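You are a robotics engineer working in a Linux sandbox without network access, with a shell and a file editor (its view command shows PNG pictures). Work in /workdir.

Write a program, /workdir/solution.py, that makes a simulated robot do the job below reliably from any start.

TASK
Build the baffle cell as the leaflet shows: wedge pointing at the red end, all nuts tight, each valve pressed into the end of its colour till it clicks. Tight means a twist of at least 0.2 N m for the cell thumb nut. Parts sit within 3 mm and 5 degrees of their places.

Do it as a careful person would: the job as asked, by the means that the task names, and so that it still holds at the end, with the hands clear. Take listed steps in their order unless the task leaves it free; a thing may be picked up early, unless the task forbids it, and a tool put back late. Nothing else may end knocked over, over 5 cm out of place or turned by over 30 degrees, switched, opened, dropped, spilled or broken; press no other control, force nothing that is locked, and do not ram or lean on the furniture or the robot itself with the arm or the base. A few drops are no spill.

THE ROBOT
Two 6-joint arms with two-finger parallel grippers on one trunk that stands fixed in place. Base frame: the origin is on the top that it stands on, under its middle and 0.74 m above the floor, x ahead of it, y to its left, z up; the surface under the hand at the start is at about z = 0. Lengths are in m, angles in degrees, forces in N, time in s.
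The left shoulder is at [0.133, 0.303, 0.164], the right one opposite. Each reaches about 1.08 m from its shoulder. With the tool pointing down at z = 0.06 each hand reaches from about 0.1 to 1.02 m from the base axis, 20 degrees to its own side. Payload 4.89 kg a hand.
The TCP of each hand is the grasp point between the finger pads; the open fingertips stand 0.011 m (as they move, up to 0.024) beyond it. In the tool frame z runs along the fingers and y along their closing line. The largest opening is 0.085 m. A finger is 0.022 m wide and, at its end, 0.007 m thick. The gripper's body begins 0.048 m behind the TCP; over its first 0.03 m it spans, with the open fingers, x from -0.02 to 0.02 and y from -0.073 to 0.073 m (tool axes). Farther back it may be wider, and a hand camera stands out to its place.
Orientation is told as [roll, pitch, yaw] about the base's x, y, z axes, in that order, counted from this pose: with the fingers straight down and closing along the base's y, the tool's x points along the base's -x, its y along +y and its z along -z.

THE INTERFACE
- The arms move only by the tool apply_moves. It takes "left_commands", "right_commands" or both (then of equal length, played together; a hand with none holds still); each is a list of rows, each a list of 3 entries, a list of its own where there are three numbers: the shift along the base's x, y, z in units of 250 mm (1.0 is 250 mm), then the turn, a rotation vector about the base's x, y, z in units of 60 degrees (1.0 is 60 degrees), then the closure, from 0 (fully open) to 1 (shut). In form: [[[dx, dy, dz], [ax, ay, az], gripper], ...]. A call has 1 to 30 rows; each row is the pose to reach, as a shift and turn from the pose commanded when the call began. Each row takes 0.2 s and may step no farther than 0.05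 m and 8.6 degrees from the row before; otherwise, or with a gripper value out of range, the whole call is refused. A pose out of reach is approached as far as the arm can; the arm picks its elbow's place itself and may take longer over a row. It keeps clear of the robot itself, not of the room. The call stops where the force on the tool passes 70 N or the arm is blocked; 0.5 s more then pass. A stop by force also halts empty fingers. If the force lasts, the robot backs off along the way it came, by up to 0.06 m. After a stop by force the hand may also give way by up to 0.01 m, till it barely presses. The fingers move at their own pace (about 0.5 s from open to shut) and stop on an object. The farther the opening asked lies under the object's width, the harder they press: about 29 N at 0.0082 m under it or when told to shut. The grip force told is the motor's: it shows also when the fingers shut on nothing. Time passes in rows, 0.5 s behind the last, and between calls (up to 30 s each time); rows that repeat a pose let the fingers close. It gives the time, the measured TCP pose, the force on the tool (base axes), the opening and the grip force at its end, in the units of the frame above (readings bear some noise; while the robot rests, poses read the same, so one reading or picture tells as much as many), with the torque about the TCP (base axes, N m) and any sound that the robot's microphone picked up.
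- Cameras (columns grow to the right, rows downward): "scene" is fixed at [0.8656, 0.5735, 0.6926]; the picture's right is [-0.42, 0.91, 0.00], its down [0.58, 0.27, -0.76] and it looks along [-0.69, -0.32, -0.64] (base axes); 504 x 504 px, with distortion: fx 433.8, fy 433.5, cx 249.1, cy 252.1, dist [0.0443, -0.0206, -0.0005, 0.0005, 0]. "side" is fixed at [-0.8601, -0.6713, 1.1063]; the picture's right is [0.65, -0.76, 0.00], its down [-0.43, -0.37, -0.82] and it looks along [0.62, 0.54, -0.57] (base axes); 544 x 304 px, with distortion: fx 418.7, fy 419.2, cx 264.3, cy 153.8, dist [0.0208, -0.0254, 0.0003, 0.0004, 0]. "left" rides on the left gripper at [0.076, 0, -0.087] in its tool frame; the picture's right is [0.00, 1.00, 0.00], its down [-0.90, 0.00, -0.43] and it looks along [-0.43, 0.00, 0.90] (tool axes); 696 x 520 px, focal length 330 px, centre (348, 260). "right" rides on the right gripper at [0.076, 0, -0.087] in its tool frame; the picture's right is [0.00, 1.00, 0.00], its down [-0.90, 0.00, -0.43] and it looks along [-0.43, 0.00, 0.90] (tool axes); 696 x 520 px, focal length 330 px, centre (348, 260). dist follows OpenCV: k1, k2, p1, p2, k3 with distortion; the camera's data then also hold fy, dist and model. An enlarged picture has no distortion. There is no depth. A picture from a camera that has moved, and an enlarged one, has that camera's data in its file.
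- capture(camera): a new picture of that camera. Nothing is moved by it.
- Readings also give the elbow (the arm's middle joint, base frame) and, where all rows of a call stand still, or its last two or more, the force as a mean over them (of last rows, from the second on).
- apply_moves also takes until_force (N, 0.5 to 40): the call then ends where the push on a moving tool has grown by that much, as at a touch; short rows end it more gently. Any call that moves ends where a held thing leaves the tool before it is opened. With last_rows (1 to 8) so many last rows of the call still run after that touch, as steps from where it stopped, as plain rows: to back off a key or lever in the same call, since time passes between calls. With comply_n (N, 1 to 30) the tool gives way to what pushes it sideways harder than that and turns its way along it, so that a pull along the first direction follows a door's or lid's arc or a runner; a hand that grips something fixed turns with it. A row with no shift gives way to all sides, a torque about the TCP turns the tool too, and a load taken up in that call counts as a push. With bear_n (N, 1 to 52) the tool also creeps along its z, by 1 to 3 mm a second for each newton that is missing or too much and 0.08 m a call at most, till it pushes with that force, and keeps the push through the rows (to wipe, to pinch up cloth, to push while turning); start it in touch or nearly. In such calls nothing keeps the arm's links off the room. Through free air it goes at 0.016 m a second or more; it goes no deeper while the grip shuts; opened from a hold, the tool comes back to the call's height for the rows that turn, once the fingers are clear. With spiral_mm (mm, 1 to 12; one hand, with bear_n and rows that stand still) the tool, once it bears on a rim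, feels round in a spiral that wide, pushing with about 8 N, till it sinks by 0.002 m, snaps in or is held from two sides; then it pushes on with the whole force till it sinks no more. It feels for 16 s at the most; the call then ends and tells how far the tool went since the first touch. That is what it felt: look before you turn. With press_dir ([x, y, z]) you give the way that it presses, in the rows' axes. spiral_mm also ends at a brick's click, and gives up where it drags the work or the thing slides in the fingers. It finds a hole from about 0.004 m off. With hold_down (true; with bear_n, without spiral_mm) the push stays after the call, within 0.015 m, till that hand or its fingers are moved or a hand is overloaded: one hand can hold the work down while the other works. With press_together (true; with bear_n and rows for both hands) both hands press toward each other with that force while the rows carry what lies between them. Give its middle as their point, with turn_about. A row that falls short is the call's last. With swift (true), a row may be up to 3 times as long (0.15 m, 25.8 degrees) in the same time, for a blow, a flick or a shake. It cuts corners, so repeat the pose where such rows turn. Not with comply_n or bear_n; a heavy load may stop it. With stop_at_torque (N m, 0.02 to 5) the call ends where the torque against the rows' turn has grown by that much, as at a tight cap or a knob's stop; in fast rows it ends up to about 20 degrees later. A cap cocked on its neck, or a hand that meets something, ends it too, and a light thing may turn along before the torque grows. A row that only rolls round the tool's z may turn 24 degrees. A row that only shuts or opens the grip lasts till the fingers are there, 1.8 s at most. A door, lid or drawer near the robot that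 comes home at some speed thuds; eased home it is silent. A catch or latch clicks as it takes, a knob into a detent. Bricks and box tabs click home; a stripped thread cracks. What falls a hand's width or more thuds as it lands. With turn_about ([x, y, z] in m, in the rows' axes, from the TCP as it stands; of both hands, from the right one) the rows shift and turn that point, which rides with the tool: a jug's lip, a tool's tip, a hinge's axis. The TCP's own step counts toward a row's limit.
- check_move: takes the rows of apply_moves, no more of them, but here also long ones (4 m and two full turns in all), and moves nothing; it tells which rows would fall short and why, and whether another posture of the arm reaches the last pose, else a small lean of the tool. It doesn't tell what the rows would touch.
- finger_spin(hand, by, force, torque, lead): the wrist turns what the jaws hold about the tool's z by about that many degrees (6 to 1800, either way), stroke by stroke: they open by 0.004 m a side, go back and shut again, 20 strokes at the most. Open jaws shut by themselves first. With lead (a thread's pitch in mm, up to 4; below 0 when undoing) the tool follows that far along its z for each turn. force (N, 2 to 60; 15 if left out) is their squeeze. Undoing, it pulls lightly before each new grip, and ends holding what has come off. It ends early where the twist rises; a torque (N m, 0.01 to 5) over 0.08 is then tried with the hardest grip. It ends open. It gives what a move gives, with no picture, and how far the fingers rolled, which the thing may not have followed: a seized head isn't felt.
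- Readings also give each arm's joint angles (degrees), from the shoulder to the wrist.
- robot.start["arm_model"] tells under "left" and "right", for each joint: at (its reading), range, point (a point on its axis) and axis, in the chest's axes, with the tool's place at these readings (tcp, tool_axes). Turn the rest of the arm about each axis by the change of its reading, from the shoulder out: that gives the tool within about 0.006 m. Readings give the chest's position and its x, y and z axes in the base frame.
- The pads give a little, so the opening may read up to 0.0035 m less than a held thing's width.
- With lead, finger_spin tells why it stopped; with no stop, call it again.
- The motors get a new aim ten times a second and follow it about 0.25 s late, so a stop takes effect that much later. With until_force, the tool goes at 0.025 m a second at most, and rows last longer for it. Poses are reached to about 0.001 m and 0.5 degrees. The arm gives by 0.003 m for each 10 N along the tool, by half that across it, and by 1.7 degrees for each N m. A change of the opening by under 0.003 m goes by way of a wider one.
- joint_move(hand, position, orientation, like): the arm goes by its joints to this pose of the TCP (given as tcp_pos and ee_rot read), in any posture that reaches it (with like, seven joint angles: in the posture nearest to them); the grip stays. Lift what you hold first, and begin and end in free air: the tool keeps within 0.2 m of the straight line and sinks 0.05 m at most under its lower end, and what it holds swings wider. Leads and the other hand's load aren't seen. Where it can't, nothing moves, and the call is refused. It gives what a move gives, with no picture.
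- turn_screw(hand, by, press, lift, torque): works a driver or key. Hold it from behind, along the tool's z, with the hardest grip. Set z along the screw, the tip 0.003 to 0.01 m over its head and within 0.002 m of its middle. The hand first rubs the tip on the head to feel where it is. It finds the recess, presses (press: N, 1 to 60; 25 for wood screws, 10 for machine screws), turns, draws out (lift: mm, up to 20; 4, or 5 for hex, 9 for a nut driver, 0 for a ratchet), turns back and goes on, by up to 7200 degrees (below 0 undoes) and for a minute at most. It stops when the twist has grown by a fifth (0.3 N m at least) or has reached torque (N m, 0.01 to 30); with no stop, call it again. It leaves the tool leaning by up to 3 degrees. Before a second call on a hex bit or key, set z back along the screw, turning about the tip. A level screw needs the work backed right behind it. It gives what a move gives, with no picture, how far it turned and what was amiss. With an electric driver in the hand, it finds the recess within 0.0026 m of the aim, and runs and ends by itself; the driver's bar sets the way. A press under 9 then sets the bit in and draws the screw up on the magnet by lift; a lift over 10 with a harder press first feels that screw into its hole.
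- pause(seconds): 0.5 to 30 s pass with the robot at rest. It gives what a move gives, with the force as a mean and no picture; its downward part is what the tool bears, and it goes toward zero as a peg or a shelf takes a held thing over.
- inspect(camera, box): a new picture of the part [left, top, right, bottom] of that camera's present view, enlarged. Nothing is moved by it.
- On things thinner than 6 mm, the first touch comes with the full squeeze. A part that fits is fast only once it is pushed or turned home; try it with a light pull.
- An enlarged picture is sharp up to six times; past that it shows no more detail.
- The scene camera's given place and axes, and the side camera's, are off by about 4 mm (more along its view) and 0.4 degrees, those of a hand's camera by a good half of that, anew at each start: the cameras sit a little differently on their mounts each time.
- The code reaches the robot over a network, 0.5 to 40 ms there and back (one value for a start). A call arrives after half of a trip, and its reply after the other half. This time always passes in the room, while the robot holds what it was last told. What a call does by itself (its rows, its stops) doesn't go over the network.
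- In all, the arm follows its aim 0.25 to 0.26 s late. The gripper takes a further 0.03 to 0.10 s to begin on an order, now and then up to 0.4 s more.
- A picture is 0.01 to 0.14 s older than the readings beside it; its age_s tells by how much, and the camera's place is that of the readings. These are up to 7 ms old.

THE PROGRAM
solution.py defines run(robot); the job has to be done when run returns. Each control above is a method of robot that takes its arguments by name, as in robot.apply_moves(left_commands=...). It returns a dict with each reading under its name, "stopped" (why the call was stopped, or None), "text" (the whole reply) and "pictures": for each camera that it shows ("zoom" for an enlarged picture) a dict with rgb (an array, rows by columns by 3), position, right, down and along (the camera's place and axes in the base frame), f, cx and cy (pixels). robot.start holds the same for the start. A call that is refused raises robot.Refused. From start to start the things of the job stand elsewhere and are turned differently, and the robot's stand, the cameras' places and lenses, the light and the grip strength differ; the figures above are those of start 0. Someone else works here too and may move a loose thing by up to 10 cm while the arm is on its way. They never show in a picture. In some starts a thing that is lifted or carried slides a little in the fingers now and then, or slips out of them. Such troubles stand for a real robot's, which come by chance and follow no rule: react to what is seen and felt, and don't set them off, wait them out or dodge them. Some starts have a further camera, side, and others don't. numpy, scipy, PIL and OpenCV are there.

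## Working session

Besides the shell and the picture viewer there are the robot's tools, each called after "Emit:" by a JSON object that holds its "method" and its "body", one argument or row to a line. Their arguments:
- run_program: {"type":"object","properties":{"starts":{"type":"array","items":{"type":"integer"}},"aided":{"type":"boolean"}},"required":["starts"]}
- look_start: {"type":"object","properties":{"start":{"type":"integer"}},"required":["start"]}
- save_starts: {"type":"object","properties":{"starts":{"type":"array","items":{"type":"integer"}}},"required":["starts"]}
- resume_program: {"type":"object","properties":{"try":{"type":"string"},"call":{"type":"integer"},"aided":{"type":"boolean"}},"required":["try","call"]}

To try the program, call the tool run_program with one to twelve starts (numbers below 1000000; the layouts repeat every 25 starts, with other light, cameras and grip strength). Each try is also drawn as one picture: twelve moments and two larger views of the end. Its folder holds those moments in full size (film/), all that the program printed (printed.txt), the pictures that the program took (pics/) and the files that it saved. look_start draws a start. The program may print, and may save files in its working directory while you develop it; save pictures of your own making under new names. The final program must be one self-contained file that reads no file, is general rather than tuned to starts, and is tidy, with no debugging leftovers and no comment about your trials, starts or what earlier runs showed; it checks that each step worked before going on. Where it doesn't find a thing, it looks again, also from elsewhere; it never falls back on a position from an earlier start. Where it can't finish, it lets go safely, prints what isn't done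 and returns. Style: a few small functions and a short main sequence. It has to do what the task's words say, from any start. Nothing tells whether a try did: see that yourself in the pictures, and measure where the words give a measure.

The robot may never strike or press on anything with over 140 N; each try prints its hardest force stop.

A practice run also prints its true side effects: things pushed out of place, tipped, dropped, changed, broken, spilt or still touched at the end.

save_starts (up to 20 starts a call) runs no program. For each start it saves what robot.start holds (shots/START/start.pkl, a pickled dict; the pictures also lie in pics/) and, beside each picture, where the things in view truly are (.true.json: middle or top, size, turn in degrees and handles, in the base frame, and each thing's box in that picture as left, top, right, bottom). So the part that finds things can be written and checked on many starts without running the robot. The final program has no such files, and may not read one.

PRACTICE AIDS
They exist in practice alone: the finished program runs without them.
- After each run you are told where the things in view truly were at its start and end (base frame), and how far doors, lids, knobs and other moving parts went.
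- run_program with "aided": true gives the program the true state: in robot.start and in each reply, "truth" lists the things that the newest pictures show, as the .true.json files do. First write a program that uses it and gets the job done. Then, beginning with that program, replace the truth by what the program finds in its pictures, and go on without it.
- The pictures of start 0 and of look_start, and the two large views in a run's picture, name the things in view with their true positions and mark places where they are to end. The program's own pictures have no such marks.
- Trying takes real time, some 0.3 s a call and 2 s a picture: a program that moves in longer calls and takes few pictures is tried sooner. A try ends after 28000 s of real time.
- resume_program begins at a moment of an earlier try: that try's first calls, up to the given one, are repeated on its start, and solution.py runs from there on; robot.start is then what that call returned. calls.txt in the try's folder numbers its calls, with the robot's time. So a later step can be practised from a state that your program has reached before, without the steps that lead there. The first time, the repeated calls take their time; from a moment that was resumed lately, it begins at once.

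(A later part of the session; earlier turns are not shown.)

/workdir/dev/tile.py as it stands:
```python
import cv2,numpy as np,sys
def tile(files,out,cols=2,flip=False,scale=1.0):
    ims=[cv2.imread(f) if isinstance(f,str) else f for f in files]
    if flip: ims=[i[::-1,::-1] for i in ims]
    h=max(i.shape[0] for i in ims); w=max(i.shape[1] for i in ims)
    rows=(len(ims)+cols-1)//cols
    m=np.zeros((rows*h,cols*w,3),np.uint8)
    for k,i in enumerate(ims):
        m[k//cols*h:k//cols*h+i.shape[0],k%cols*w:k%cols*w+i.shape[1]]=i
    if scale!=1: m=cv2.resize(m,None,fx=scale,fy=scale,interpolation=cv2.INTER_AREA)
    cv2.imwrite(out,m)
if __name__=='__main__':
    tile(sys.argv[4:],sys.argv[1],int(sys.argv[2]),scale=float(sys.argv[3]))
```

View /tmp/a.jpg

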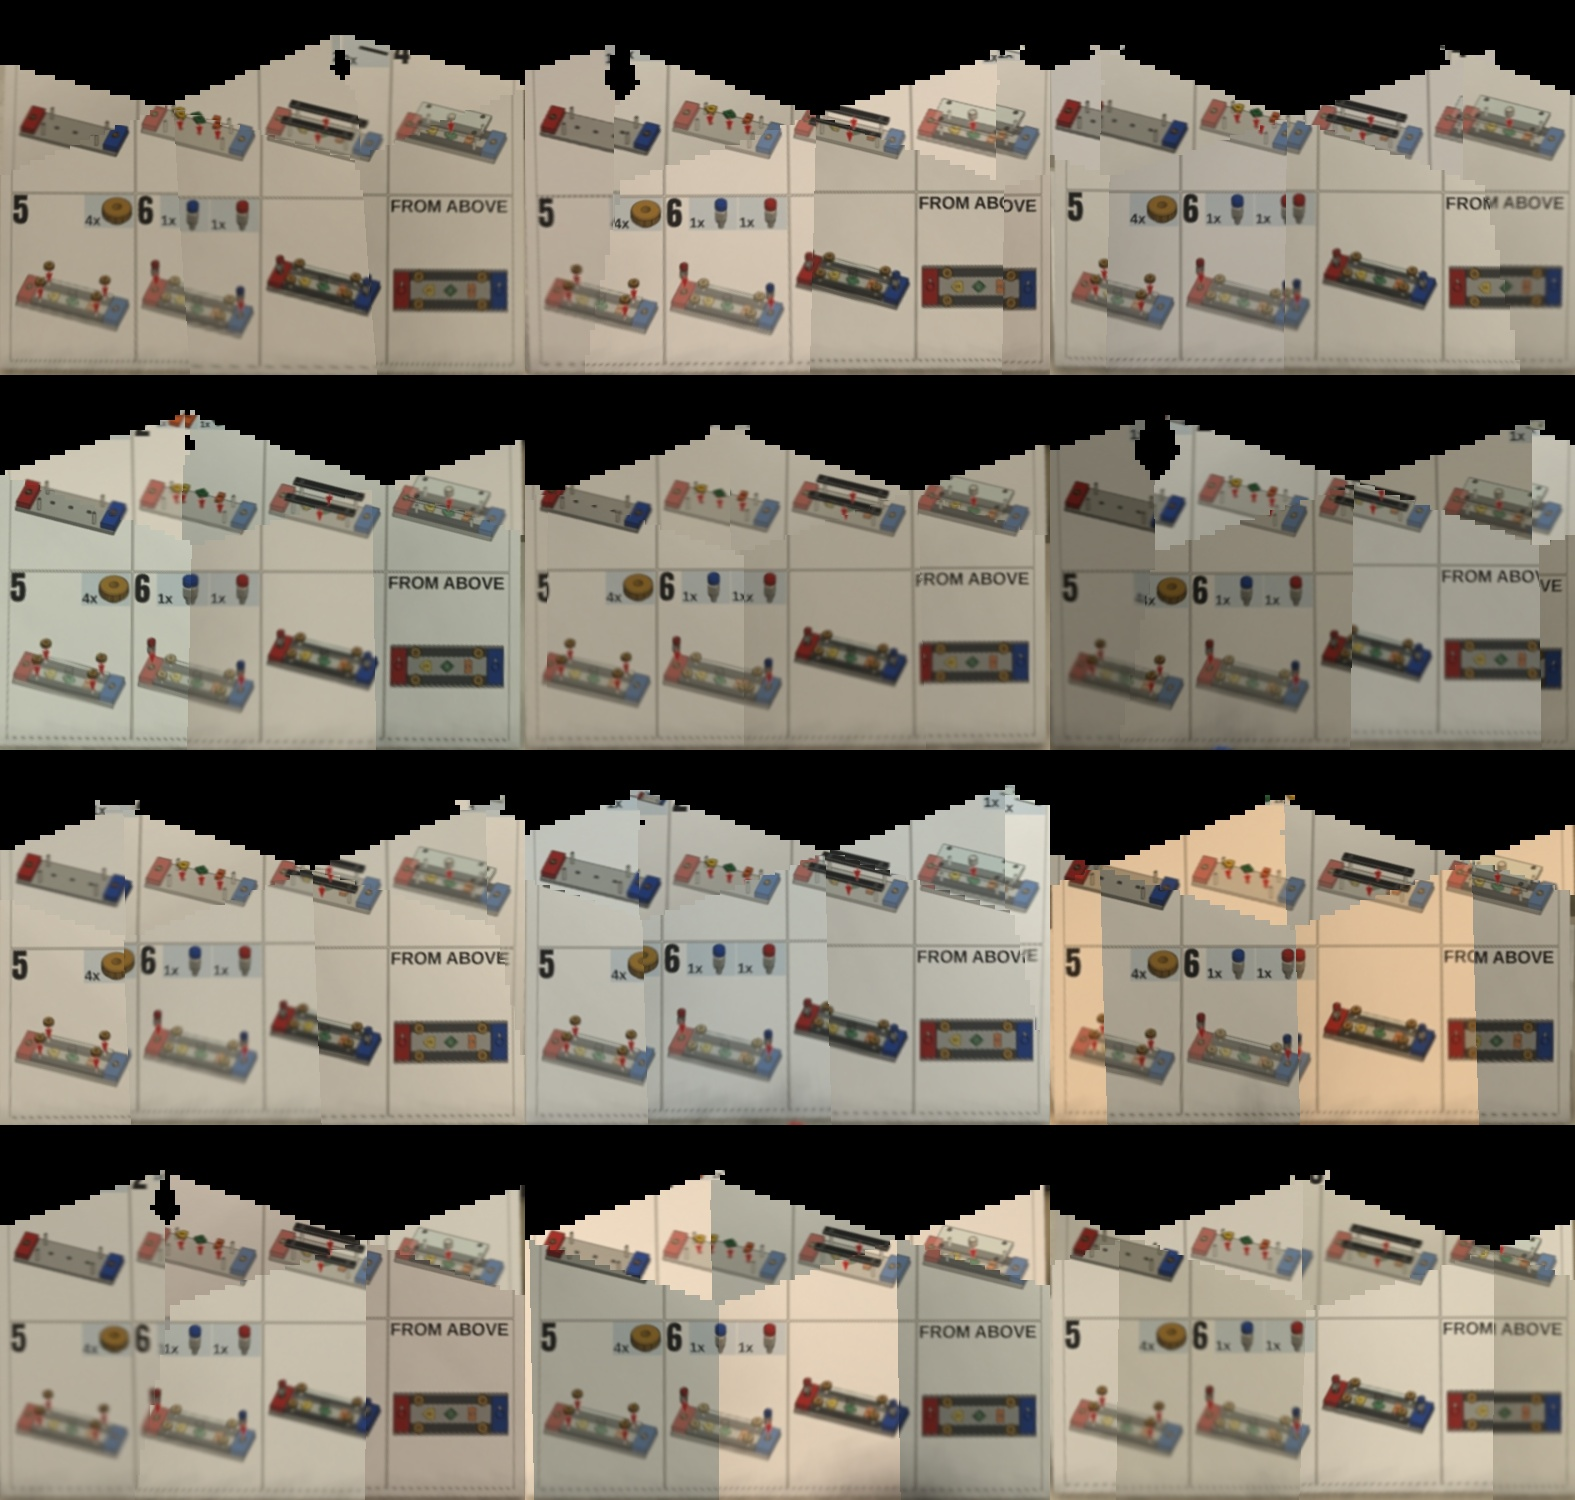

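```bash
cd /workdir; ls runs/018_start9/ runs/017_start9 | grep jpg; python3 dev/tile.py /tmp/a.jpg 2 1 runs/018_start9/o005_confirm.jpg runs/018_start9/o003_look_in_hand.jpg runs/017_start9/o003_look_in_hand.jpg runs/017_start9/o005_confirm.jpg runs/012_start9/o010_confirm.jpg runs/012_start9/o022_confirm.jpg
```

```text
o001_examine.jpg
o002_confirm.jpg
o003_look_in_hand.jpg
o004_look_in_hand.jpg
o005_confirm.jpg
o001_examine.jpg
o002_confirm.jpg
o003_look_in_hand.jpg
o004_look_in_hand.jpg
o005_confirm.jpg
```

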